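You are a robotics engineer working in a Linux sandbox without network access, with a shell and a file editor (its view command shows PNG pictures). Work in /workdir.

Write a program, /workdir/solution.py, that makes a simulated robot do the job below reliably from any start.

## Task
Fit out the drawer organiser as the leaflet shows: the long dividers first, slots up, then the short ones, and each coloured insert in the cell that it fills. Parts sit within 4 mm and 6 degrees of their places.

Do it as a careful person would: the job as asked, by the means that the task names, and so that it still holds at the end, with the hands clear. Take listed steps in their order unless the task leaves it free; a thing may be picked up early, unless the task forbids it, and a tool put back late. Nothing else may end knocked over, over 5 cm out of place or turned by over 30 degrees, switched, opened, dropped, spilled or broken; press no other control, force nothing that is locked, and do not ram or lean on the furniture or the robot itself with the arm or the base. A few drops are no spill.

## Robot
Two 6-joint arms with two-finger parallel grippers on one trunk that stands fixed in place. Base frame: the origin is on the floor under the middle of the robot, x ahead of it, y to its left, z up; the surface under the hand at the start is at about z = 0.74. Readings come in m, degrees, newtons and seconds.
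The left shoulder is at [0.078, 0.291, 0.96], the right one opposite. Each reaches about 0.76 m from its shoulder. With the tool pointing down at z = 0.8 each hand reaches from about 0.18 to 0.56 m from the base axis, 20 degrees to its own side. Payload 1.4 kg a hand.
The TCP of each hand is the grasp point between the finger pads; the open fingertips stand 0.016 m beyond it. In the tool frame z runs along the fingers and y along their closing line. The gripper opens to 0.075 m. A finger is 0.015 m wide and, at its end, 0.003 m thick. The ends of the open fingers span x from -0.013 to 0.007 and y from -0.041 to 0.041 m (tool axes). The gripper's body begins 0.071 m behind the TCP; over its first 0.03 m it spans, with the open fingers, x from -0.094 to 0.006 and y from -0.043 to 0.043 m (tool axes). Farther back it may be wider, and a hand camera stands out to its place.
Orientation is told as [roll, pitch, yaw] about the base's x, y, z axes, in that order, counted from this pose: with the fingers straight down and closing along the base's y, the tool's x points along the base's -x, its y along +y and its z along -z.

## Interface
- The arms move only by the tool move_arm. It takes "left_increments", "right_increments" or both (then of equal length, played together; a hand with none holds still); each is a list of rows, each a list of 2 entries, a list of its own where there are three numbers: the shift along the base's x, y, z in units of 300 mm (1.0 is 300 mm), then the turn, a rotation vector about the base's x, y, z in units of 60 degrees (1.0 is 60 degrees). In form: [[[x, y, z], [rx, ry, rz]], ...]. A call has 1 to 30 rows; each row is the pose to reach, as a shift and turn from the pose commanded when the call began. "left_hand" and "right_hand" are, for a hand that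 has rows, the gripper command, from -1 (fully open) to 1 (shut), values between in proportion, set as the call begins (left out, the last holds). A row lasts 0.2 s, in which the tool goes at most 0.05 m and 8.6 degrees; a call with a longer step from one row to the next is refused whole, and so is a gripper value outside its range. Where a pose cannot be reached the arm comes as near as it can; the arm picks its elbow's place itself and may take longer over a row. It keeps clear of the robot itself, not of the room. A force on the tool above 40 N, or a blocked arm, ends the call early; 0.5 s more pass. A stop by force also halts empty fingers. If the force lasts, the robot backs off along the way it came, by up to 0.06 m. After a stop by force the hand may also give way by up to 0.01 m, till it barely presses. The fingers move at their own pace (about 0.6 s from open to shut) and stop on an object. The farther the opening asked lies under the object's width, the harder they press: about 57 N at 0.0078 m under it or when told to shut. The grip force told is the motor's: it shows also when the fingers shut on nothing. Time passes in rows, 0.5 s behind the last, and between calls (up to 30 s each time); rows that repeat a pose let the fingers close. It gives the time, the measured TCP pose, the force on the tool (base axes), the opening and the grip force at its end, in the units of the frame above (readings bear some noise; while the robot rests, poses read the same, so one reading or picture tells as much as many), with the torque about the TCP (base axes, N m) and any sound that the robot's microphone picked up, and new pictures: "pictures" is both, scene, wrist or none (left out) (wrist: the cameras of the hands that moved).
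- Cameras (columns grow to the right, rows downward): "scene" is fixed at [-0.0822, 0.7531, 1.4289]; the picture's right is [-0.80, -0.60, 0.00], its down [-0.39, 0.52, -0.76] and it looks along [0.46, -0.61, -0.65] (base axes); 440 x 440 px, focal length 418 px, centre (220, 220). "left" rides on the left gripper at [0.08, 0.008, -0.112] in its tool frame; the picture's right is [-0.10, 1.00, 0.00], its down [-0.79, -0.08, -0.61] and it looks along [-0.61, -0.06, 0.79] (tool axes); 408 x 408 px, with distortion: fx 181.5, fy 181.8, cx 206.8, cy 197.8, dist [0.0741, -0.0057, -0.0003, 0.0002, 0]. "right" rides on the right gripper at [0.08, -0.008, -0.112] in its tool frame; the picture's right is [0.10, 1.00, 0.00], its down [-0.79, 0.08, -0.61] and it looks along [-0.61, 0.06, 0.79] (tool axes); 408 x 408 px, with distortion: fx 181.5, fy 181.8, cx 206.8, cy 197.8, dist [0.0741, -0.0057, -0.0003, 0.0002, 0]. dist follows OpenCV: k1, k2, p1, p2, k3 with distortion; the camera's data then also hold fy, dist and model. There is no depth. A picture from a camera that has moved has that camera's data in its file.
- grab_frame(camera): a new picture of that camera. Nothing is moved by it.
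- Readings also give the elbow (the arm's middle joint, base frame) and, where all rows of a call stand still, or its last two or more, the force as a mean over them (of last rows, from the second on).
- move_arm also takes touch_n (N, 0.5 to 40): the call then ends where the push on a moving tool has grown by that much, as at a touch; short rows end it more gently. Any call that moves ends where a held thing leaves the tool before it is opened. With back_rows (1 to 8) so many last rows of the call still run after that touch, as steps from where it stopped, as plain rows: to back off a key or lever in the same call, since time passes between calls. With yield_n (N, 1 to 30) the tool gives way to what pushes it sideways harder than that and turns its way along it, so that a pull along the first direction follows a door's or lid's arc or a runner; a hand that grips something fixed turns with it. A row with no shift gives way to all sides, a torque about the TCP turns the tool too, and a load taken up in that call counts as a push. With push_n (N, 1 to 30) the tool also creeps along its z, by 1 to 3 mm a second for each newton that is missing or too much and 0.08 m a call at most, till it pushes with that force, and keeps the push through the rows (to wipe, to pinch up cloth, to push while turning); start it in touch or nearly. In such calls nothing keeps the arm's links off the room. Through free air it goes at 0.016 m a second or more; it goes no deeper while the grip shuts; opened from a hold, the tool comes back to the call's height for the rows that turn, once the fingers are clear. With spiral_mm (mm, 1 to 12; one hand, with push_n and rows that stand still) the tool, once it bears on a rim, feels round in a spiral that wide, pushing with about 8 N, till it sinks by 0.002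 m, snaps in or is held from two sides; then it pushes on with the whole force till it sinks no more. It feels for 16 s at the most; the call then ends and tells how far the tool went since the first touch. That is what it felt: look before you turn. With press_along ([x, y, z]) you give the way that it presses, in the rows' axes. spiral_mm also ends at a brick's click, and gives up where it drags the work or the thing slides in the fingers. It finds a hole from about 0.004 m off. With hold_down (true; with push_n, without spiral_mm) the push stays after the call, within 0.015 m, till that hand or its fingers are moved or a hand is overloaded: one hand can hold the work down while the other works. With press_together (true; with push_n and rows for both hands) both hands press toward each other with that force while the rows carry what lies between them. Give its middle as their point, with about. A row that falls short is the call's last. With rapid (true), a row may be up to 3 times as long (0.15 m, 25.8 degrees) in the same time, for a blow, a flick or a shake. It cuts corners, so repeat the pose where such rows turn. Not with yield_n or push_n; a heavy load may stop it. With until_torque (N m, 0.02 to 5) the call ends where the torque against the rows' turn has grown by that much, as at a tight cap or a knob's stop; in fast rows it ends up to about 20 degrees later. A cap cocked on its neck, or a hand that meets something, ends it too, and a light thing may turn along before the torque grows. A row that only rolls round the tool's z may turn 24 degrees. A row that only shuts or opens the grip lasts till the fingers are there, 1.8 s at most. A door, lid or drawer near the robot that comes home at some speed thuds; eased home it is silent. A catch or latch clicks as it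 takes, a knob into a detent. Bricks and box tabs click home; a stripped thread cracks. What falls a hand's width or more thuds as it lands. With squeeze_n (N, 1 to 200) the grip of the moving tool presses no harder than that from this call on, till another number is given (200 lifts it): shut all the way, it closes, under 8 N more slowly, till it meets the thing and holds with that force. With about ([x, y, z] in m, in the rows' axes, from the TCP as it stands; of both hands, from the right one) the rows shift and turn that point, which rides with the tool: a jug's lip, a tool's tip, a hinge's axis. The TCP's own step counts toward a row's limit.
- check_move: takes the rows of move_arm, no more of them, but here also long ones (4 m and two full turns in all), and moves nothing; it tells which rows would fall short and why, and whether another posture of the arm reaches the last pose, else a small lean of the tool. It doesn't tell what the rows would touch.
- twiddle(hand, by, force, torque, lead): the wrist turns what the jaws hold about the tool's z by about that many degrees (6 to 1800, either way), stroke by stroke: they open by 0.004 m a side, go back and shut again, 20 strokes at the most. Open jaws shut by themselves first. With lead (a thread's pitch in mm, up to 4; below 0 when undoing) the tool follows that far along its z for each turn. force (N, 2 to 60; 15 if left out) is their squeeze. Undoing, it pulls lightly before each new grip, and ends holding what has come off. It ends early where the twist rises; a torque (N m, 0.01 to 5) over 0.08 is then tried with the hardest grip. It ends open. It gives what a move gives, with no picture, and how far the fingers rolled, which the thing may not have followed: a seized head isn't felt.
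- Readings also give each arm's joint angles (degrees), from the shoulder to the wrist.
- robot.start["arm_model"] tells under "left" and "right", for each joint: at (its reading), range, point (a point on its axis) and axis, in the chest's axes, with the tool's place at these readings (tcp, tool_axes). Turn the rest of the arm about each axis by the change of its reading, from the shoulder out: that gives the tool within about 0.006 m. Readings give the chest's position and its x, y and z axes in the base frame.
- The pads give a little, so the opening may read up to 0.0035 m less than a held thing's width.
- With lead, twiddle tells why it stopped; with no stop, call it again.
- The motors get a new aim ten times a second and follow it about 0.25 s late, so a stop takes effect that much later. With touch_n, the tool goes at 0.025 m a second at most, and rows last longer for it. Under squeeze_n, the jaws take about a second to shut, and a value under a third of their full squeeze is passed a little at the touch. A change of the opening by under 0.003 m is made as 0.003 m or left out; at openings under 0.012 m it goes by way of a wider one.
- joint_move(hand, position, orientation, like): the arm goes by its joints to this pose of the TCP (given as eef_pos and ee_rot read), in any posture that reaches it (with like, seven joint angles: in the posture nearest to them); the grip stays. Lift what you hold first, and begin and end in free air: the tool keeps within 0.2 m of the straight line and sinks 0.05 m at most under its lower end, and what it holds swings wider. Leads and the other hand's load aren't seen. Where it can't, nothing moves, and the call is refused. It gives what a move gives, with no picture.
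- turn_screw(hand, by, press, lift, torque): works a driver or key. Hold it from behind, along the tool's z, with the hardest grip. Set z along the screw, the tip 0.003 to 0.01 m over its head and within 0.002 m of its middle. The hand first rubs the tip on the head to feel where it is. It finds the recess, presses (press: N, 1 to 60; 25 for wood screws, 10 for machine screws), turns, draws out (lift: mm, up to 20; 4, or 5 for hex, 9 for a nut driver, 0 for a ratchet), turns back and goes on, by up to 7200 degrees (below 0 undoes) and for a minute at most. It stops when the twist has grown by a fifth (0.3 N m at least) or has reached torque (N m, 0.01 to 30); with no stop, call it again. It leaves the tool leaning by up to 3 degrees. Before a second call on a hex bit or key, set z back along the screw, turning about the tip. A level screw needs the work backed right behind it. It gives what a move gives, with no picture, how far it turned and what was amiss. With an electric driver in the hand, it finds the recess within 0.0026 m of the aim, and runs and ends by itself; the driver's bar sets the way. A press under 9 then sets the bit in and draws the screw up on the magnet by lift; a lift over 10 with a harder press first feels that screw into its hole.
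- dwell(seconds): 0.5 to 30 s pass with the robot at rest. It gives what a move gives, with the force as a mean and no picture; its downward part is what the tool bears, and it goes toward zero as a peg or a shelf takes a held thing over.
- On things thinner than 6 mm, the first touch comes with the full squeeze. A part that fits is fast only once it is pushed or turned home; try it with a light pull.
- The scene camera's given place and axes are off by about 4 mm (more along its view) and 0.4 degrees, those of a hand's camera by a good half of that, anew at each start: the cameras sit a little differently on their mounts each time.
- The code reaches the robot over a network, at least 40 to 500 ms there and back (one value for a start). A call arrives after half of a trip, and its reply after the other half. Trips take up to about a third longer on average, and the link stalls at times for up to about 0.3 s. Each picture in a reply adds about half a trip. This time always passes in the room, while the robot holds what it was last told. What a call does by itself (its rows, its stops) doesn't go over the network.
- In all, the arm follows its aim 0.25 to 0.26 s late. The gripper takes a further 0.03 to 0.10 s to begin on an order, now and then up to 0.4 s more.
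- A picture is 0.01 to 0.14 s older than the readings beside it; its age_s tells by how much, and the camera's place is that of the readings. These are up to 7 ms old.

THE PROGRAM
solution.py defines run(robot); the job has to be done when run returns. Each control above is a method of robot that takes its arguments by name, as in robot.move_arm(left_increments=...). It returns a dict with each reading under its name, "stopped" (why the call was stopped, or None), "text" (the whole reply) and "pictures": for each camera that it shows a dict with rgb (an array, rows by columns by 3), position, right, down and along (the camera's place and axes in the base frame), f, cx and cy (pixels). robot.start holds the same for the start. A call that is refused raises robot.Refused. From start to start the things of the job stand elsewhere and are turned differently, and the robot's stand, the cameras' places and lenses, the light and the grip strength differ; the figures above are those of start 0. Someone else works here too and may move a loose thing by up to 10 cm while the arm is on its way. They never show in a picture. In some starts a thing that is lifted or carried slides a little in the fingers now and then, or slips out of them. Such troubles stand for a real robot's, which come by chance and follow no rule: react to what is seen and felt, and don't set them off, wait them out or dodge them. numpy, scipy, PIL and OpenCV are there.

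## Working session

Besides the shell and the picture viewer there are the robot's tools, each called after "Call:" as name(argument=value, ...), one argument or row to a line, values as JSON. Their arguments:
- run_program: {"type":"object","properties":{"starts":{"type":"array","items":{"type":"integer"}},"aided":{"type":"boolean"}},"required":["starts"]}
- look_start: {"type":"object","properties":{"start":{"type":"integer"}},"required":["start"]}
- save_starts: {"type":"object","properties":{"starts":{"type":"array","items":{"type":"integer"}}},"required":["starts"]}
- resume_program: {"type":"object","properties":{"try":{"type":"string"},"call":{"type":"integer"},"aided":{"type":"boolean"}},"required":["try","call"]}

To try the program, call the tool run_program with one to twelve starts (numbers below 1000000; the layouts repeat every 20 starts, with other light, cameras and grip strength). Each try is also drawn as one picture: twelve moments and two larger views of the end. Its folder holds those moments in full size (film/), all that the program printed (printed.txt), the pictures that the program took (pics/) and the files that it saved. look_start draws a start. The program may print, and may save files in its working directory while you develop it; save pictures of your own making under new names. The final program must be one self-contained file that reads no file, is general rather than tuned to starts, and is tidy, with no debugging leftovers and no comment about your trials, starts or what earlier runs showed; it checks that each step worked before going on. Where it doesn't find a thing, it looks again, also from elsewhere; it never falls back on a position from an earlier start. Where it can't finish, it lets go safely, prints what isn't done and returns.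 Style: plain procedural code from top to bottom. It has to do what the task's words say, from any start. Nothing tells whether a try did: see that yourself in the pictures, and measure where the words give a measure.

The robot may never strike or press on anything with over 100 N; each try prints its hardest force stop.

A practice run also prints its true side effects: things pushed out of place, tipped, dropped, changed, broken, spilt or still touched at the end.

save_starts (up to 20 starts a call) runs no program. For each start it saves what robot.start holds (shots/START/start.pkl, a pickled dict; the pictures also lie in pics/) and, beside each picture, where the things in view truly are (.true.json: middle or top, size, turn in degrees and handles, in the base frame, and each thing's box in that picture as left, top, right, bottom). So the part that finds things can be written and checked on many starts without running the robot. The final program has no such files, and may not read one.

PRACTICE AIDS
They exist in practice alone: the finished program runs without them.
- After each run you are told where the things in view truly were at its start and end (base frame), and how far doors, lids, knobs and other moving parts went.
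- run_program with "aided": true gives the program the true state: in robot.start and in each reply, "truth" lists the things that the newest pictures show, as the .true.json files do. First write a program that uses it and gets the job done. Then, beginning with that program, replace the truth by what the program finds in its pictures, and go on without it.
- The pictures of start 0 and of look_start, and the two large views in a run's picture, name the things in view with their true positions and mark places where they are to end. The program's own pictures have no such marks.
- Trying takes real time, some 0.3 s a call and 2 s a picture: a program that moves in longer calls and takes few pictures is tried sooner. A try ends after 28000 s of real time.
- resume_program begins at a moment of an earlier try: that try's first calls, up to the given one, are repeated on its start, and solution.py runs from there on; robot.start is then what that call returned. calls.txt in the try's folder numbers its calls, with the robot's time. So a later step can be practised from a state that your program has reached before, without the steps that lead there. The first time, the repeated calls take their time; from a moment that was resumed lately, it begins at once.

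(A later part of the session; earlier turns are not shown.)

```bash
cd /workdir && cat src/f_motion.py src/g_find.py
```

```text
# ---------------------------------------------------------------- moving

TIPS = np.array([(0, 0, 0.016), (0.02, 0, 0), (-0.02, 0, 0)])


def note(w, reply, mover):
    """Take in a reply's readings; the noise on those of an arm that stood still is left out."""
    for hand in HANDS:
        arm, pose = w.arms[hand], reading_pose(reply, hand)
        arm.opening = reply[hand + "_opening"]
        change = to_twist(invert(tool_pose(hand, arm.q)) @ pose)
        if hand == mover or length(change[:3]) > 0.002 or length(change[3:]) > np.radians(0.5):
            note_joints(w, hand, joints_of(reply, hand))


def strides(hand, aims):
    """How many full rows each step along these joint angles is worth."""
    poses = tool_pose(hand, aims)
    steps = to_twist(invert(poses[:-1]) @ poses[1:])
    return 1e-9 + np.maximum.reduce([length(steps[:, :3]) / 0.04, np.degrees(length(steps[:, 3:])) / 7,
                                     np.abs(np.diff(aims, axis=0)).max(1) / 8])


def in_rows(hand, aims, pace):
    """Cut a path of joint angles into rows that begin and end gently."""
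    fine = np.vstack([np.linspace(a, b, 40) for a, b in zip(aims, aims[1:])])
    gone = np.r_[0, np.cumsum(strides(hand, fine))] / pace
    count = int(np.ceil(gone[-1] + min(1.5, 2 * gone[-1])))
    speeds = np.minimum(1, 0.4 * np.minimum(np.arange(count) + 1.5, count - np.arange(count)))
    marks = gone[-1] * np.cumsum(speeds) / speeds.sum()
    return np.stack([np.interp(marks, gone, joint) for joint in fine.T], -1)


def is_tight(w, hand, aims):
    """Whether the robot may find these joint angles too near their ends, its trunk or the other arm."""
    opening, other = w.arms[hand].opening, w.arms[OTHER[hand]]
    return (room_in_joints(aims).min() < 3 or arm_gap(arm_balls(w, hand, aims, opening, truly=False), TRUNK).min() < 0.02
            or arms_gap(w, hand, aims, opening, other.aim, other.opening).min() < 0.03)


def play(w, hand, aims, **options):
    """Command these joint angles row by row; returns why the robot cut the move short, if it did."""
    arm = w.arms[hand]
    aims = np.vstack([arm.aim, np.clip(aims, LOWEST + 0.7, HIGHEST - 0.7)])
    counts = np.ceil(strides(hand, aims) / 1.15).astype(int)
    aims = np.vstack([np.linspace(a, b, count + 1)[1:] for a, b, count in zip(aims, aims[1:], counts)])
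    for first in range(0, len(aims), 22):
        before, poses = tool_pose(hand, arm.aim), tool_pose(hand, aims[first:first + 22])
        shifts = (poses[:, :3, 3] - before[:3, 3]) / 0.3
        turns = np.degrees(to_twist(poses @ invert(before))[:, 3:]) / 60
        rows = {hand + "_increments": np.stack([shifts, turns], 1).tolist()}
        if is_tight(w, hand, aims[first:first + 22]) and "fall short" in w.robot.check_move(**rows)["text"]:
            return "out of reach"
        reply = w.robot.move_arm(**rows, **options)
        stop = reply["stopped"] or ("out of reach" if "out of reach" in reply["text"] else None)
        arm.aim = joints_of(reply, hand) if stop else aims[first:first + 22][-1]
        note(w, reply, hand)
        if stop:
            return stop
    return None


def follow(w, hand, path, pace=1.0):
    """Take the joints along a path; each joint's command leads it by as much as friction holds it back."""
    arm = w.arms[hand]
    at = arm.q + arm.slack
    rows = in_rows(hand, [at, *path], pace)
    away = np.abs(rows - at) > STILL
    way = np.sign(rows - at)[away.argmax(0), range(6)] * away.any(0)
    idle, aims = np.clip(arm.aim - at, *arm.leads), []
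    for row in [at] * 2 * (pace < 1) + list(rows):
        way = np.where(np.abs(row - at) > STILL, np.sign(row - at), way)
        at = np.where(np.sign(row - at) == way, row, at)
        aims.append(at + np.select([way < 0, way > 0], arm.leads, idle))
    stop = play(w, hand, np.array(aims))
    if stop:
        if "left the tool" not in stop:
            shun(w, hand, path[-1])
        raise Trouble(f"the {hand} arm was stopped: {stop}")


def shun(w, hand, q):
    """From now on, plans keep away from this posture."""
    w.arms[hand].shunned = np.vstack([w.arms[hand].shunned, q])
    w.tables.clear()


def motors(w, hand, pose):
    return motors_for(hand, pose, w.mean[w.arms[hand].slot])


def travel(w, hand, goal):
    """Go to these joint angles by a clear way; the other arm makes room if it has to."""
    if room_in_joints(goal) < 0:
        raise Trouble(f"the {hand} arm cannot reach")
    crowded = arms_gap(w, hand, goal, READY, w.arms[OTHER[hand]].q, READY) < 0.04
    path = find_path(w, hand, goal)
    if (crowded or path is None or clearance(w, hand, goal) < 0) and not children(w, OTHER[hand]):
        follow(w, OTHER[hand], find_path(w, OTHER[hand], HOME) or [w.arms[OTHER[hand]].q])
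        path = find_path(w, hand, goal)
    if path is None:
        raise Trouble(f"no clear way for the {hand} arm")
    follow(w, hand, path)


def go_home(w, hand):
    if not children(w, hand):
        travel(w, hand, HOME)


def glide(w, hand, *poses, pace=0.5):
    """Take the tool straight to one pose after the other."""
    path = np.vstack([motors(w, hand, a @ from_twist(np.linspace(0, 1, 7)[1:, None] * to_twist(invert(a) @ b)))
                      for a, b in zip([pose_of(w, hand), *poses], poses)])
    if room_in_joints(path).min() < -2:
        raise Trouble(f"the {hand} arm cannot reach")
    follow(w, hand, path, pace)


def nudge(w, hand, pose, pace=0.1):
    """Glide through free air, and learn from the miss how far each joint's command has to lead."""
    arm, goal = w.arms[hand], motors(w, hand, pose)
    step = goal - arm.q - arm.slack
    glide(w, hand, pose, pace=pace)
    arm.leads += 0.5 * (goal - arm.q - arm.slack) * [step < -STILL, step > STILL]
    arm.leads = np.sort(np.clip(arm.leads, LEADS - 1, LEADS + 1), 0)


def settle(w, hand, pose, tolerance, tries):
    """Nudge the tool till its fingertips are where this pose puts them."""
    for _ in range(tries):
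        if tip_miss(pose_of(w, hand), pose) < tolerance:
            break
        nudge(w, hand, pose, pace=0.25)


def tip_miss(pose, goal):
    return length(carry(pose, TIPS) - carry(goal, TIPS)).max()


def set_jaws(w, hand, opening, squeeze=200):
    """Open the jaws this wide, or shut them with 0."""
    arm = w.arms[hand]
    before = arm.opening
    play(w, hand, np.array([arm.aim] * 2), squeeze_n=squeeze, **{hand + "_hand": max(-1.0, 1 - 2 * opening / 0.075)})
    if 0 < opening < min(before, arm.opening) - 0.005:
        set_jaws(w, hand, before)
        raise Trouble(f"something is between the {hand} fingers")


def relax(w, hand):
    """The arm stays where it is, but no longer pushes."""
    arm = w.arms[hand]
    play(w, hand, np.array([arm.q + arm.slack] * 2))


def lift(w, hand, rise, pace=0.5):
    """Raise the tool; an arm that is stretched too far for that draws it in as well."""
    pose = pose_of(w, hand)
    ways = shift(*np.outer((shoulder(hand) - pose[:3, 3])[:2], [0, 0.02, 0.05, 0.1]), rise) @ pose
    glide(w, hand, ways[np.argmax(room_in_joints(motors(w, hand, ways)) > 0)], pace=pace)


def reset_aim(w, hand):
    """Moves count from the last command, which a stop leaves in doubt: a move by the joints sets it anew."""
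    arm = w.arms[hand]
    pose = tool_pose(hand, arm.q)
    try:
        reply = w.robot.joint_move(hand=hand, position=pose[:3, 3].tolist(), like=np.insert(arm.q, 2, 0).tolist(),
                                   orientation=Rotation.from_matrix((pose @ DOWN)[:3, :3]).as_euler("xyz", degrees=True).tolist())
    except w.robot.Refused:
        return
    arm.aim, arm.leads = arm.q, LEADS.copy()
    note(w, reply, hand)


# ---------------------------------------------------------------- finding things

PLAN_STEP = 0.004
PLAN = np.stack(np.meshgrid(np.arange(0.1, 0.9, PLAN_STEP), np.arange(-0.8, 0.8, PLAN_STEP), indexing="ij"), -1)


def floor_plan(view, colour, heights):
    """Over the table: 1 where a block of this colour may stand, -1 where none can, 0 where the picture doesn't tell."""
    in_front = sum(view.colours[other] for other in INSERTS if other != colour)
    verdict, plans = view.free * np.clip(2 * view.colours[colour] - 1 + 0.8 * in_front, -1, 1), []
    for z in heights:
        seen = carry(invert(view.camera), np.dstack([PLAN, np.full(PLAN.shape[:2], z)]))
        pixels = project(view.lens, seen)
        plans.append((seen[..., 2] > 0.03) * pick_pixels(verdict, pixels))
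    return np.min(plans, 0).astype(np.float32)


def guesses(view, shape, others):
    """The likeliest poses for a shape that stands on the table, by its colour alone."""
    low, high = shape.bounds
    plan = floor_plan(view, shape.colour, (TABLE + 0.008, TABLE + max(0.008, high[2] - low[2] - 0.002)))
    for pose, boxes in others:
        if pose[2, 3] < TABLE + 0.005:
            plan[(np.abs((PLAN - pose[:2, 3]) @ pose[:2, :2]) < boxes[:, 1, :2].max(0)).all(-1)] = -1
    rim = 0.012
    reach = int((length(high[:2]) + 2 * rim) / PLAN_STEP)
    cells = np.stack(np.meshgrid(*[np.arange(-reach, reach + 1) * PLAN_STEP] * 2, indexing="ij"), -1)
    yaws = np.arange(0, 180, 3 if high[:2].max() > 0.1 else 7.5)
    scores = []
    for yaw in yaws:
        beyond = (np.abs(cells @ turn("z", yaw)[:2, :2]) - high[:2]).max(-1)
        inside, around = ramp(-beyond, -0.002, 0.002), (beyond > 0.002) & (beyond < rim)
        kernel = inside / inside.sum() - 0.3 * around / around.sum()
        scores.append(cv2.filter2D(plan, -1, kernel.astype(np.float32), borderType=cv2.BORDER_CONSTANT))
    best, which, poses = np.max(scores, 0), np.argmax(scores, 0), []
    while len(poses) < 4 and best.max() > 0.35:
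        cell = np.unravel_index(best.argmax(), best.shape)
        poses.append(shift(*PLAN[cell], TABLE - low[2]) @ turn("z", yaws[which[cell]]))
        best[length(PLAN - PLAN[cell]) < 0.035] = 0
    return poses


def framed(view, thing, pose):
    """How much of a thing at this pose from the camera lies in the picture."""
    return pick_pixels(view.free, project(view.lens, carry(pose, thing.shape.skin))[None]).mean()


def locate(w, view, thing, least=0.42):
    """Search the whole picture for a thing that stands on the table, and place it anew if it is there."""
    before, best = (thing.pose, thing.parent, w.mean.copy(), w.cov.copy()), None
    group, big = [thing] + children(w, thing), thing.name not in INSERTS
    others = things_about(w, but=group)
    anywhere = doubt_about(spread([50, 50, 0.01], [0.01, 0.01, 15]) if big else spread([50, 50, 8], [8, 8, 15]))
    near_guess = np.diag((spread([20, 20, 8], [2, 2, 4]) if big else spread(8, 6)) ** -2)
    for guess in guesses(view, thing.shape, others):
        for pose in guess @ turn("z", [0, 180 if big else 90]):
            if big and thing.last is not None and pose[:3, 0] @ thing.last[:3, 0] < 0:
                continue
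            if not big and box_gap(part_balls(thing, pose), others) < -0.005:
                continue
            put(w, thing, pose, anywhere)
            start, cov = expect(w, view.hand, thing)
            match = match_edges(w, view, group, start, np.linalg.inv(np.linalg.inv(cov) + near_guess))
            if match and match.quality > least and (best is None or match.merit > best[0].merit):
                best = match, pose
    thing.pose, thing.parent, w.mean, w.cov = before
    if best is None or big and (best[0].merit < 30 or framed(view, thing, best[0].pose) < 0.6):
        return False
    thing.votes = 0
    put(w, thing, best[1], anywhere)
    learn(w, view, thing, best[0])
    return True


def leeway(w, thing):
    """How far a thing may have been nudged, or may have slid in the fingers."""
    if is_held(thing):
        return doubt_about(spread([6, 0.5, 8], [0.5, 5, 0.5]), invert(within(w, thing, thing.parent)))
    if thing.name in ("case", "rack"):
        return doubt_about(spread([6, 6, 0], [0, 0, 2]))
    if thing.parent is w.rack:
        return doubt_about(spread([6, 0.5, 0.3], [1.5, 0.1, 0.2]))
    return doubt_about(spread(4, 3))


def recognise(w, view, thing, suspect=False, but=None):
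    """Learn from a thing's edges, also if it was moved: True if it is seen, False if not, None if it is out of view."""
    if not is_found(thing):
        return None
    group = [thing] + [child for child in children(w, thing) if child is not but and child.name not in INSERTS]
    start, cov = expect(w, view.hand, thing)
    match = match_edges(w, view, group, start, cov)
    if match is None:
        return None
    plain = match.edges.weights.sum() > 25
    if plain and (suspect or match.quality < 0.5):
        wide = match_edges(w, view, group, start, cov + leeway(w, thing))
        if wide and wide.quality > 0.42 and wide.merit > match.merit + 2 + 0.05 * match.score:
            loosen(w, thing, leeway(w, thing))
            match = wide
    if plain and match.quality < 0.5 and thing.parent is None and lean(pose_of(w, thing)) < 25 and thing.name not in DIVIDER:
        thing.last = pose_of(w, thing)
        if locate(w, view, thing, least=max(0.42, match.quality + 0.12)):
            return True
    if match.quality < (0.2 if thing.parent == view.hand else 0.35):
        return False if plain else None
    learn(w, view, thing, match)
    return True


def check_direction(w, view, thing):
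    """Inserts look much alike from all sides, the other things from both ends: keep the way that the pictures favour."""
    other_way, doubt = (turn("z", 90), leeway(w, thing)) if thing.name in INSERTS else (turn("z", 180), 0)
    start, cov = expect(w, view.hand, thing)
    kept, turned = (match_edges(w, view, [thing], pose, cov + doubt) for pose in (start, start @ other_way))
    if not (kept and turned and max(kept.quality, turned.quality) > 0.35):
        return
    thing.votes += max(kept.score, turned.score) * (kept.quality - turned.quality) / max(kept.quality, turned.quality)
    if thing.votes < -2:
        change = np.eye(len(w.mean))
        change[thing.slot, thing.slot] = np.kron(np.eye(2), other_way[:3, :3].T)
        thing.votes, thing.pose, w.mean, w.cov = -thing.votes, thing.pose @ other_way, change @ w.mean, change @ w.cov @ change.T
        loosen(w, thing, doubt)
        learn(w, view, thing, turned)


def snap(w, hand):
    w.arms[hand].visited.append(w.arms[hand].q)
    return make_view(w, hand, w.robot.grab_frame(camera=hand)["pictures"][hand])


def view_worth(w, hand, q, thing):
    """How much pictures from these joint angles would tell about a thing's pose."""
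    arm = w.arms[hand]
    chosen = w.random.permutation(len(thing.shape.points))[:70]
    points, tangents = thing.shape.points[chosen], thing.shape.tangents[chosen]
    poses = invert(true_pose(hand, q, w.mean[arm.slot]) @ arm.mount) @ pose_of(w, thing)
    seen = carry(poses, points)
    distance = length(seen)
    weights = (seen[..., 2] > 0.05) * pick_pixels(cv2.erode(free_pixels(w, hand, arm.opening), np.ones((21, 21))), project(arm.lens, seen))
    centres, radii = standing_balls(w, OTHER[hand])
    centres = carry(poses @ invert(pose_of(w, thing)), centres)
    weights *= ~hidden(seen, centres, radii) * thing.shape.weights[chosen]
    across = np.cross(seen @ poses[:, :3, :3] / distance[..., None], tangents)
    slopes = np.concatenate([across, np.cross(points, across)], -1) * spread(2, 1) / (distance[..., None] + 0.1) / 0.006
    information = np.swapaxes(slopes * weights[..., None], 1, 2) @ slopes
    return np.linalg.slogdet(np.eye(6) + information)[1] + 12 * weights.sum(1) / thing.shape.weights[chosen].sum()


def go_and_see(w, hand, things, keep_off=(), nearest=0.13):
    """Take a camera to a new place from which it sees these things well, clear of some postures of the other arm."""
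    arm, draw = w.arms[hand], lambda low, high: w.random.uniform(low, high, 6000)
    poses = turn("z", draw(-180, 180)) @ turn("y", draw(-55, 15)) @ turn("x", draw(-35, 35)) @ DOWN
    rays = np.stack([draw(-0.4, 0.4), draw(-0.7, -0.2), draw(1, 1)], -1)
    targets = carry(arm.mount, rays * (draw(nearest, 0.45) / length(rays))[:, None])
    poses[:, :3, 3] = pose_of(w, things[0])[:3, 3] - (poses[:, :3, :3] @ targets[..., None])[..., 0]
    steep = -(poses[:, :3, :3] @ (rays @ arm.mount[:3, :3].T)[..., None])[:, 2, 0] / length(rays) > (0.25 if is_held(things[0]) else 0.6)
    q = motors(w, hand, poses[steep & (poses[:, 2, 3] > TABLE + 0.1)])
    q = q[ease(hand, q, w.mean[arm.slot]) > 7][:700]
    q = q[clearance(w, hand, q) > 0.03]
    for posture in keep_off:
        q = q[arms_gap(w, hand, q, arm.opening, posture, READY) > 0.025]
    if len(q):
        worth = sum(view_worth(w, hand, q, thing) / (1 + 2 * i) for i, thing in enumerate(things)) - 0.01 * length(q - arm.q)
        worth -= sum(3 * np.exp(-(length(q - before) / 50) ** 2) for before in arm.visited[-5:])
        for goal in q[np.argsort(-worth)[:6]]:
            path = find_path(w, hand, goal)
            if path:
                follow(w, hand, path)
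                return snap(w, hand)
    return None


LOOKOUTS = ((0.36, 0.30, 0, -15), (0.36, 0.10, -20, -15), (0.50, 0.36, 0, -25), (0.28, 0.32, 0, -5), (0.42, 0.25, 60, -15),
            (0.34, 0.46, 20, -15), (0.42, 0.25, -70, -15), (0.42, 0.0, -50, -15), (0.30, 0.05, -70, -5), (0.45, 0.5, -30, -20))


def lookouts(w, hand):
    """Pictures from one place after another, high above the table."""
    for x, y, yaw, pitch in LOOKOUTS + w.random.normal(0, min(1, w.troubles), np.shape(LOOKOUTS)) * (0.03, 0.03, 10, 4):
        goal = motors(w, hand, shift(x, SIDE[hand] * y, 0.975) @ turn("z", SIDE[hand] * yaw) @ turn("y", pitch) @ DOWN)
        path = find_path(w, hand, goal) if room_in_joints(goal) > 3 and clearance(w, hand, goal) > 0.02 else None
        if path:
            follow(w, hand, path)
            yield snap(w, hand)


def search(w, hands, wanted):
    """Look over the table till these things are found."""
    for hand in hands:
        if all(is_found(thing) for thing in wanted):
            return
        for view in lookouts(w, hand):
            for thing in (w.case, w.rack):
                recognise(w, view, thing)
            for thing in wanted:
                if not is_found(thing):
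                    locate(w, view, thing)
            if all(is_found(thing) for thing in wanted):
                break
        go_home(w, hand)
    if not all(is_found(thing) for thing in wanted):
        raise Trouble("not found: " + ", ".join(thing.name for thing in wanted if not is_found(thing)))


def near_hand(pose):
    return "left" if pose[1, 3] > 0 else "right"


def calibrate(w):
    """Learn the arms' errors anew, and the places of the things with them, from views that frame them well."""
    standing = [thing for thing in [w.case, w.rack] + w.inserts if is_found(thing) and thing.parent is None]
    forget_arms(w)
    for thing in standing:
        loosen(w, thing, 8 * leeway(w, thing))
    for hand in HANDS:
        beside = [thing for thing in [w.rack] * 2 + standing[1:] if near_hand(pose_of(w, thing)) == hand]
        for target in [w.case] * 3 + beside:
            view = go_and_see(w, hand, [target]) if target.name not in INSERTS or target.votes < 10 else None
            for thing in standing:
                if view and recognise(w, view, thing) and (thing is target or thing.name in INSERTS):
                    for part in children(w, thing) or [thing]:
                        if part.origin is None:
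                            check_direction(w, view, part)
        go_home(w, hand)


def survey(w):
    """Find every thing, keep clear of the leaflet behind the case, and note the stretch of table that is in use."""
    forget_arms(w)
    for thing in [w.case, w.rack] + w.inserts:
        forget(w, thing)
    search(w, HANDS, [w.rack, w.case])
    rim = carry(pose_of(w, w.case), corners(w.case))
    w.furniture[3:] = [(shift(max(rim[:, 0].max() + 0.01, 0.57), rim[:, 1].mean(), TABLE) @ turn("y", 33), np.array([LEAFLET]))]
    search(w, HANDS[::-1], w.inserts)
    calibrate(w)
    feet = np.vstack([carry(pose_of(w, thing), corners(thing))[:, :2] for thing in w.things])
    w.area = np.array([feet.min(0), feet.max(0)])
```

```bash
cd /workdir && cat src/gg_hunt.py src/h_plan.py
```

```text
# ---------------------------------------------------------------- finding a part that has fallen

CUBE_TURNS = from_twist(np.c_[np.zeros((24, 3)), Rotation.create_group("O").as_rotvec()])
SLANTS = np.arange(8) * np.pi / 8


def clues(w, view, part):
    """Pixel by pixel: the distance to what is known, the part's colour, and edges of each slant that nothing explains."""
    lens, size = view.lens, view.free.shape
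    pixels = np.dstack(np.meshgrid(np.arange(size[1]), np.arange(size[0]))).reshape(-1, 1, 2) + 0.5
    matrix = np.array([[lens["f"], 0, lens["cx"]], [0, lens["fy"], lens["cy"]], [0, 0, 1]])
    rays = np.c_[cv2.undistortPoints(pixels, matrix, np.array(lens["dist"]))[:, 0], np.ones(len(pixels))]
    rays /= length(rays)[:, None]
    known = [(thing, invert(view.camera) @ pose_of(w, thing)) for thing in w.things if is_found(thing)]
    depth = nearest_hit([(pose, thing.shape) for thing, pose in known], rays).reshape(size)
    shaded = hidden(2 * rays, carry(invert(view.camera), view.other_arm[0]), view.other_arm[1]).reshape(size)
    colour = view.colours[part.shape.colour]
    credit = 1 if part.name in INSERTS else 0.3 * np.isinf(depth)

    explained = np.zeros((len(SLANTS), *size), np.uint8)
    for thing, pose in known:
        edges = visible_edges(w, view, [thing], pose)
        for pixel, normal in zip(project(lens, carry(pose, edges.points)), edges.normals):
            ends = np.round(pixel + np.outer((-3, 3), normal[::-1] * [1, -1])).astype(int).tolist()
            for layer in np.flatnonzero(np.abs(np.cos(SLANTS) * normal[0] + np.sin(SLANTS) * normal[1]) > 0.9):
                cv2.line(explained[layer], *ends, 1, 3)
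    slopes = [cv2.Sobel(view.rgb, -1, *order) / (4 * (view.rgb.mean(2, keepdims=True) + 40)) for order in ((1, 0), (0, 1))]
    lines = []
    for slant, old in zip(SLANTS, explained):
        across, along = (length(np.cos(a) * slopes[0] + np.sin(a) * slopes[1]) for a in (slant, slant + np.pi / 2))
        strength = np.maximum(across - 2 * along, 0) ** 2
        lines.append(strength / (strength + 0.08 ** 2) * (1 - old) * cv2.dilate(colour, np.ones((5, 5))) * view.free)
    return SimpleNamespace(view=view, depth=np.where(shaded | (view.free < 1), 0, depth),
                           colour=credit * colour - (1 - colour), lines=np.array(lines, np.float32))


def likeness(sights, part, poses, blur):
    """How well the outline of the part's box at each pose suits the clues, give or take this many pixels."""
    box = corners(part) - 0.001 * np.sign(corners(part))
    sides = [(a, b - a) for a in box for b in box if np.count_nonzero(b - a) == 1 and (b - a).sum() > 0.02]
    points, steps = np.concatenate([[(a + t * side, 0.001 * side / length(side))
                                     for t in np.linspace(0.1, 0.9, 1 + round(length(side) / 0.035))]
                                    for a, side in sides]).swapaxes(0, 1).astype(np.float32)
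    total = np.zeros(len(poses))
    for clue in sights:
        wide = np.array([cv2.dilate(layer, np.ones((blur + 1, blur + 1))) for layer in clue.lines])
        worth = np.array([cv2.GaussianBlur(layer, (0, 0), blur / 2) - cv2.blur(layer, (41, 41)) for layer in wide])
        worth += 0.5 * cv2.GaussianBlur(clue.colour.astype(np.float32), (0, 0), blur / 2)
        for first in range(0, len(poses), 5000):
            at = (invert(clue.view.camera) @ poses[first:first + 5000]).astype(np.float32)
            seen = carry(at, points)
            pixels = project(clue.view.lens, seen)
            way = project(clue.view.lens, carry(at, points + steps)) - pixels
            slant = np.round(np.arctan2(way[..., 0], -way[..., 1]) / SLANTS[1]).astype(int) % len(SLANTS)
            x, y = np.moveaxis(np.clip(np.round(pixels), 0, len(clue.depth) - 1).astype(int), -1, 0)
            total[first:first + 5000] += np.where(length(seen) < clue.depth[y, x] + 0.004, worth[slant, y, x], -0.05).mean(1)
    return total


def likely_poses(w, sights, part, centre):
    """Strew poses in which the part might lie, let the best climb, and return a few unlike ones."""
    count, half = 100000, part.shape.bounds[1]
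    wobble = w.random.normal(size=(count, 3)) * w.random.choice([0, 0.1, 0.4], (count, 1))
    faces = CUBE_TURNS[np.abs(CUBE_TURNS[:, 2, :3]) @ half < 0.05]
    poses = turn("z", w.random.uniform(-180, 180, count)) @ from_twist(np.c_[0 * wobble, wobble]) @ w.random.choice(faces, count)
    poses[:, :2, 3] = centre[:2] + w.random.normal(size=(count, 2)) * w.random.choice([0.03, 0.06, 0.12], (count, 1))
    poses[:, 2, 3] = TABLE + np.abs(poses[:, 2, :3]) @ half + w.random.choice([0, 0.009, 0.009, 0.025, 0.058], count)
    stride = np.r_[np.maximum(1, half / 0.05), [1 / np.delete(half, axis).max() for axis in range(3)]]
    for blur, keep in ((8, 1500), (4, 300), (2, 60)):
        poses = poses[np.argsort(-likeness(sights, part, poses, blur))]
        cells = np.round(np.c_[poses[:, :3, 3], np.abs(poses[:, :3, :3]) @ half] / 0.008)
        poses = poses[np.sort(np.unique(cells, axis=0, return_index=True)[1])[:keep]]
        for _ in range(6):
            size = (12000 // keep, len(poses), 6)
            draws = w.random.normal(size=size) * (w.random.random(size) < 0.5)
            tried = np.concatenate([poses[None], poses @ from_twist(0.0008 * blur * stride * draws)])
            scores = likeness(sights, part, tried.reshape(-1, 4, 4), blur).reshape(-1, len(poses))
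            poses = tried[scores.argmax(0), range(len(poses))]
    chosen = []
    for pose in poses[np.argsort(-scores.max(0))]:
        box = carry(pose, corners(part))
        if all(length(box[:, None] - carry(other, corners(part))).min(1).max() > 0.012 for other in chosen):
            chosen.append(pose)
    return chosen[:6]


def fit_views(w, views, part, pose):
    """Lay a part's edges on several pictures in turn."""
    for doubt in (doubt_about(spread(4, 5 * 0.03 / np.maximum(0.03, part.shape.bounds[1, [1, 0, 0]]))), doubt_about(spread(1, 1))):
        matches = []
        for view in views:
            put(w, part, pose, 0)
            match = match_edges(w, view, [part], invert(view.camera) @ pose, doubt + doubt_about(spread(0.7, 0.2)))
            matches += [match] if match else []
            if match and match.quality > 0.35:
                pose, doubt = view.camera @ match.pose, np.linalg.inv(np.linalg.inv(doubt) + 0.3 * match.information)
    put(w, part, None, 0)
    return SimpleNamespace(pose=pose, merit=sum(match.merit for match in matches), good=sum(match.quality > 0.42 for match in matches),
                           quality=sum(match.score for match in matches) / (1 + sum(match.edges.weights.sum() for match in matches)))


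def pin_down(w, sights, part, centre):
    """The best fit for a part that lies where it was before, or anyhow near this place; None if there is none."""
    half, solids = part.shape.bounds[1], w.furniture[:1] + things_about(w)
    alike = CUBE_TURNS[np.abs(np.abs(CUBE_TURNS[:, :3, :3]) @ half - half).max(1) < 0.006]
    poses = [pose for pose in (part.last, part.origin) if pose is not None]
    poses += [pose @ way for pose in likely_poses(w, sights, part, centre) for way in alike]
    fits = [fit_views(w, [clue.view for clue in sights], part, pose) for pose in poses]
    fits = [fit for fit in fits if fit.good >= 2 and box_gap(part_balls(part, fit.pose), solids) > -0.005]
    return max(fits, key=lambda fit: fit.merit, default=None)


def hunt(w, part):
    """Look for a lost part around its last place, then farther and farther from it."""
    for reach in (0, 0.04, 0.1, 0.15, 0.2):
        centre, sights = np.r_[part.last[:2, 3] + w.random.normal(0, reach, 2), TABLE + 0.03], []
        near = near_hand(shift(*centre))
        for hand in (near, near, near, OTHER[near]):
            put(w, part, shift(*centre) @ turn("z", heading(part.last)), 0)
            try:
                view = go_and_see(w, hand, [part], nearest=0.24)
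            finally:
                put(w, part, None, 0)
            if view:
                for thing in (w.case, w.rack):
                    recognise(w, view, thing)
                sights.append(clues(w, view, part))
        fit = pin_down(w, sights, part, centre) if len(sights) > 1 else None
        if fit and fit.quality > 0.5 - 0.4 * reach:
            put(w, part, fit.pose, doubt_about(spread(2, 2 * 0.03 / np.maximum(0.03, part.shape.bounds[1, [1, 0, 0]]))))
            part.votes = 0
            return
    raise Trouble(f"the {part.name} part cannot be found")


# ---------------------------------------------------------------- choosing grips

BACK_OFF = shift(z=-0.045)
LIFT = shift(z=0.078)
TILTS = (-48, -40, -32, -24, -14, 0, 14, 26)
SPARE = 0.02
HANDOVER_COST = 4
REGRIP_COST = 14
PULLS = np.array([0, 0.03, 0.045, 0.06, 0.08, 0.1])


def widths(part, grips):
    """How far the jaws stand apart in these grips: across the whole part, or across one wall."""
    closing = grips[..., :3, 1]
    wall = INSERT["wall"] if part.name in INSERTS else CASE["outer"][0] - CASE["inner"][0]
    central = np.abs((grips[..., :3, 3] * closing).sum(-1)) < 0.012
    return np.where(central, 2 * part.shape.bounds[1][np.abs(closing).argmax(-1)], wall / 1000)


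def open_for(part, grips, spare=SPARE):
    return np.minimum(widths(part, grips) + spare, 0.075)


def grips_at(part, spots, tilts):
    """Tool poses that come down each spot's z and close along its y, as far as the hand stays off the part."""
    grips = np.array([spot @ turn("z", flip) @ turn("y", tilt) @ DOWN for spot in spots for flip in (0, 180) for tilt in tilts])
    return grips[box_gap(hand_balls(grips, open_for(part, grips)), [(np.eye(4), part.shape.hull)]) > -0.001]


def stations(part, top_only):
    """Places along a divider, away from its ends and its slots."""
    slots = SHORT_PLACES if part.name == "long" else () if top_only else LONG_PLACES
    return [along / 1000 for along in range(-150, 151, 15)
            if abs(along) < DIVIDER[part.name] - 15 and all(abs(along - slot) > 12 for slot in slots)]


def usual_grips(part):
    """Tool poses in a part's frame that pinch its top edge."""
    if part.name in INSERTS:
        half = np.array(INSERTS[part.name][0]) / 1000 - INSERT["wall"] / 2000
        spots = [turn("z", 90 * wall) @ shift(along * (half[wall % 2] - 0.014), half[1 - wall % 2], INSERT["height"] / 1000 - 0.002)
                 for wall in range(4) for along in (-1, -0.5, 0, 0.5, 1)]
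    elif part.name == "case":
        half = np.add(CASE["outer"], CASE["inner"]) / 2000
        spots = [turn("z", 90 * wall) @ shift(along / 1000, half[1 - wall % 2], CASE["top"] / 1000 - 0.008)
                 for wall in range(4) for along in range(-75, 76, 15)]
    else:
        spots = [shift(along, 0, DIVIDER["height"] / 1000 - 0.016) for along in stations(part, True)]
    grips = grips_at(part, spots, TILTS)
    on_the_way = grips @ shift(z=-np.arange(0, 0.04, 0.005))[:, None]
    openings = np.broadcast_to(np.maximum(open_for(part, grips), READY), on_the_way.shape[:2])
    return grips[box_gap(hand_balls(on_the_way, openings), [(np.eye(4), part.shape.hull)]).min(0) > 0.0052]


def odd_grips(part):
    """Grips for a part that has fallen: an insert's body, a divider's very edge, or both edges of one that lies flat."""
    half = part.shape.bounds[1]
    if part.name in INSERTS:
        spots = [turn("z", wall) @ turn("y", around) @ shift(z=out) for wall, across in ((0, half[1]), (90, half[0]))
                 for around in range(0, 360, 45) for out in (0.005, 0.022) if across < 0.034]
        return grips_at(part, spots, (-15, 0, 15))
    spots = [shift(along) @ turn("x", around) @ shift(z=out) for along in stations(part, False)
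             for around, out in ((0, half[2]), (180, half[2]), (180, half[2] - 0.014), (90, 0.014), (-90, 0.014))]
    return grips_at(part, spots, (-30, -15, 0, 15))


def grip_cost(grips):
    """Grips near the middle and without much lean are the surest."""
    return (grips[..., 0, 3] ** 2 + grips[..., 1, 3] ** 2) / 0.075 ** 2 + (lean(grips @ DOWN) / 45) ** 2


def effort(w, hand, poses, solids, openings, least=0.0):
    """A cost for having the tool at each pose; endless where it can't be there."""
    q, cost = motors(w, hand, poses), np.full(poses.shape[:-2], np.inf)
    reached = room_in_joints(q) > 2
    q, openings = q[reached], np.broadcast_to(openings, reached.shape)[reached]
    gap = np.minimum(arm_gap(arm_balls(w, hand, q, openings), solids), arm_gap(arm_balls(w, hand, q, openings, truly=False), TRUNK))
    near = np.where(gap > least - 0.003, 6 * np.exp(np.minimum(least - gap, 0.003) / 0.002), np.inf)
    shunned = np.exp(-(length(q[:, None] - w.arms[hand].shunned) / 12) ** 2).sum(1)
    cost[reached] = 3 * np.exp((6 - ease(hand, q, w.mean[w.arms[hand].slot])) / 4) + near + 8 * shunned
    return cost


def pick_costs(w, hand, part, grips):
    poses, solids = pose_of(w, part) @ grips, surroundings(w, but=[part])
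    costs = [np.max([effort(w, hand, at, solids, open_for(part, grips, spare)) for at in (poses @ BACK_OFF, poses, LIFT @ poses)], 0)
             for spare in (SPARE, SPARE / 2)]
    return np.minimum(costs[0], costs[1] + 3)


def place_costs(w, hand, part, grips, goal):
    poses = shift(z=0.005 * (part.name in INSERTS)) @ pose_of(w, w.case) @ goal @ grips
    solids, openings = surroundings(w, but=[part]), open_for(part, grips, 0.012)
    return np.max([effort(w, hand, at, solids, openings) for at in (LIFT @ poses, poses, poses @ BACK_OFF)], 0) + grip_cost(grips)


def meeting_places(w):
    """Poses in front of the robot at which a part may change hands: some about upright, the others anyhow."""
    def draw(low, high):
        return w.random.uniform(low, high, 200)
    upright = (shift(draw(0.3, 0.46), draw(-0.1, 0.1), draw(0.88, 0.95)) @ turn("z", draw(-180, 180))
               @ turn("y", draw(-1, 1) ** 3 * 30) @ turn("x", draw(-1, 1) ** 3 * 30))
    anyhow = (shift(draw(0.34, 0.5), draw(-0.1, 0.1), draw(0.88, 1.0)) @ turn("z", draw(-180, 180))
              @ turn("y", draw(-1, 1) ** 3 * 90) @ turn("x", draw(-180, 180)))
    return np.concatenate([upright, anyhow])


def hold_costs(w, hand, part, places, grips):
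    solids = w.furniture + [(shift(z=0.08), np.array([TABLE_TOP]))]
    poses, openings = places[:, None] @ grips, open_for(part, grips)
    cost = np.maximum(*(effort(w, hand, at, solids, openings, least=0.013) for at in (poses, poses @ BACK_OFF)))
    cost += (lean(places)[:, None] / 120) ** 2
    return np.where(box_gap(part_balls(part, places), solids)[:, None] > 0.015, cost, np.inf).astype(np.float32)


def pair_costs(part, first, second):
    """A cost for two hands to hold one part at once, and to come and go."""
    def gaps(a, b):
        others = hand_balls(b, open_for(part, second))
        return np.array([ball_gap(hand_balls(grip, opening), others) for grip, opening in zip(a, open_for(part, first))])
    gap = np.min([gaps(first, second), gaps(first @ BACK_OFF, second), gaps(first, second @ BACK_OFF)], 0)
    return np.where(gap > 0.008, 2 * np.exp((0.008 - gap) / 0.008), np.inf).astype(np.float32)


def handover_table(w, part):
    if part.name not in w.tables:
        grips, places = usual_grips(part), meeting_places(w)
        w.tables[part.name] = SimpleNamespace(grips=grips, places=places, pairs=pair_costs(part, grips, grips),
                                              hold={hand: hold_costs(w, hand, part, places, grips) for hand in HANDS})
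    return w.tables[part.name]


def plan_route(w, part, goal):
    """The least costs to bring a part to a goal with up to two handovers: for each hand and grip, and on taking it over."""
    table = handover_table(w, part)
    direct = {hand: place_costs(w, hand, part, table.grips, goal) for hand in HANDS}
    costs = direct
    for _ in range(2):
        takers = {hand: (table.hold[hand] + costs[hand] + 0.3 * grip_cost(table.grips) + HANDOVER_COST).astype(np.float32)
                  for hand in HANDS}
        costs = {hand: np.min([direct[hand]] + [hold + (table.pairs + taker).min(1) for hold, taker
                                                in zip(table.hold[hand], takers[OTHER[hand]]) if taker.min() < 50], 0)
                 for hand in HANDS}
    return SimpleNamespace(goal=goal, costs=costs, takers=takers)


def handover_costs(w, hand, part, grips, route):
    """For each of these grips, each meeting place and each grip of the other hand, the cost from there on."""
    table = handover_table(w, part)
    return (hold_costs(w, hand, part, table.places, grips).T[:, :, None] + pair_costs(part, grips, table.grips)[:, None]
            + route.takers[OTHER[hand]])


def free_spots(w, part, count):
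    """Upright poses with room all round, on the stretch of the table that is known to be there."""
    x, y = w.random.uniform(np.maximum(w.area[0] + 0.02, (0.24, -0.55)), np.minimum(w.area[1] - 0.02, 0.55), (count, 2)).T
    spots = shift(x, y, TABLE - part.shape.bounds[0, 2]) @ turn("z", w.random.uniform(-180, 180, count))
    return spots[box_gap(part_balls(part, spots), surroundings(w, but=[part])[1:]) > 0.012]


def spot_costs(w, hand, part, grips, spots):
    """A cost for each grip to set the part down at each spot."""
    poses, solids = spots @ grips[:, None], surroundings(w, but=[part])
    return np.max([effort(w, hand, at, solids, open_for(part, grips)[:, None]) for at in (LIFT @ poses, poses, poses @ BACK_OFF)], 0)


def plan_pick(w, part, route):
    """The cost, the hand and the grip for the best way to take a part up; an insert may be set down on its way."""
    ways, grips, regrip = [], handover_table(w, part).grips, part.name in INSERTS
    for hand in HANDS:
        onward = np.minimum(route.costs[hand], REGRIP_COST + 2 * grip_cost(grips) if regrip else np.inf)
        costs = pick_costs(w, hand, part, grips) + 0.5 * grip_cost(grips) + onward
        ways.append((costs.min(), hand, grips[costs.argmin()]))
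    for hand in HANDS if lean(pose_of(w, part)) > 25 or min(way[0] for way in ways) > 30 else ():
        grips = odd_grips(part)
        costs = pick_costs(w, hand, part, grips) + (grips[:, 0, 3] / 0.05) ** 2 + 4
        grips, costs = grips[np.argsort(costs)[:40]], np.sort(costs)[:40]
        onward = [place_costs(w, hand, part, grips, route.goal), handover_costs(w, hand, part, grips, route).min((1, 2))]
        if regrip:
            onward.append(REGRIP_COST + spot_costs(w, hand, part, grips, free_spots(w, part, 600)).min(1, initial=np.inf))
        costs += np.min(onward, 0)
        ways.append((costs.min(), hand, grips[costs.argmin()]))
    return min(ways, key=lambda way: way[0])


def plan_spot(w, part, route=None):
    """Where to set a held part down, if need be so that it can be taken from there along a route."""
    spots, grips = free_spots(w, part, 10000), handover_table(w, part).grips
    costs = spot_costs(w, part.parent, part, invert(within(w, part, part.parent))[None], spots)[0]
    spots, costs = spots[costs < 40][:1500], costs[costs < 40][:1500]
    costs += length(spots[:, :3, 3] - pose_of(w, part)[:3, 3]) / 0.5
    if route and len(spots):
        best = {hand: np.argsort(route.costs[hand])[:16] for hand in HANDS}
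        onward = [spot_costs(w, hand, part, grips[best[hand]], spots) + route.costs[hand][best[hand], None] for hand in HANDS]
        costs += np.minimum(np.min(onward, (0, 1)), 100)
    return spots[costs.argmin()] if len(spots) else None


def plan_onward(w, part, route):
    """For a held part: the cost from here on, and the place and the other hand's grip if it should change hands."""
    table, giver, taker = handover_table(w, part), part.parent, OTHER[part.parent]
    held = invert(within(w, part, giver))
    direct, costs = place_costs(w, giver, part, held[None], route.goal)[0], handover_costs(w, giver, part, held[None], route)[0]
    for index in np.argsort(costs, axis=None)[:1500]:
        place, taken = np.unravel_index(index, costs.shape)
        if not costs[place, taken] < direct:
            break
        both = table.places[place] @ np.array([[held, table.grips[taken]]] * 3)
        both[1, 0], both[2, 1] = both[1, 0] @ BACK_OFF, both[2, 1] @ BACK_OFF
        if arms_gap(w, giver, motors(w, giver, both[:, 0]), open_for(part, held), motors(w, taker, both[:, 1]), READY).min() > 0.008:
            return costs[place, taken], (table.places[place], table.grips[taken])
    return direct, None


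def plan_drag(w, step):
    """The cost, the hand and the grip for the best way to drag the case by this much."""
    grips, before = usual_grips(w.case), pose_of(w, w.case)
    after, riders = shift(*step) @ before, [w.case] + children(w, w.case)
    off_line = length(np.cross(grips[:, :3, 3] * [1, 1, 0] @ before[:3, :3].T, step / length(step)))
    solids = surroundings(w, but=riders) + [(after @ within(w, part, w.case), part.shape.hull) for part in riders[1:]]
    costs = np.array([pick_costs(w, hand, w.case, grips) + (off_line / 0.03) ** 2 + (lean(grips @ DOWN) / 30) ** 2
                      + sum(effort(w, hand, at, solids, READY) for at in (after @ grips, after @ grips @ BACK_OFF)) for hand in HANDS])
    costs[[bool(children(w, hand)) for hand in HANDS]] = np.inf
    hand, grip = np.unravel_index(costs.argmin(), costs.shape)
    return costs.min(), HANDS[hand], grips[grip]


def plan_pull(w, seats):
    """How far the case should come toward the robot for the hands to reach these seats with ease."""
    home, others, totals = w.case.pose, things_about(w, but=[w.case] + children(w, w.case)), []
    parts = [w.kinds[seat.kind][0] for seat in seats]
    picks = {(part.name, hand): np.minimum(pick_costs(w, hand, part, handover_table(w, part).grips) - 1, REGRIP_COST)
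             for part in parts for hand in HANDS if part.name in INSERTS and not is_held(part)}
    for pull in PULLS[PULLS <= max(0, min(0.13 - length(w.dragged), pose_of(w, w.case)[0, 3] - w.area[0, 0] - 0.06))]:
        w.case.pose = shift(-pull) @ home
        if pull and (min(totals) < 2 or box_gap(part_balls(w.case, pose_of(w, w.case)), others) < 0.005):
            break
        costs = [min((picks.get((part.name, hand), 0) + place_costs(w, hand, part, handover_table(w, part).grips, goal)).min()
                     for hand in HANDS for goal in seat.goals) for part, seat in zip(parts, seats)]
        totals.append(np.clip(costs, 2, 100).sum() - 2 * len(seats) + (2 + 20 * pull) * (pull > 0))
    w.case.pose = home
    return np.array([-PULLS[np.argmin(totals)], 0, 0])
```

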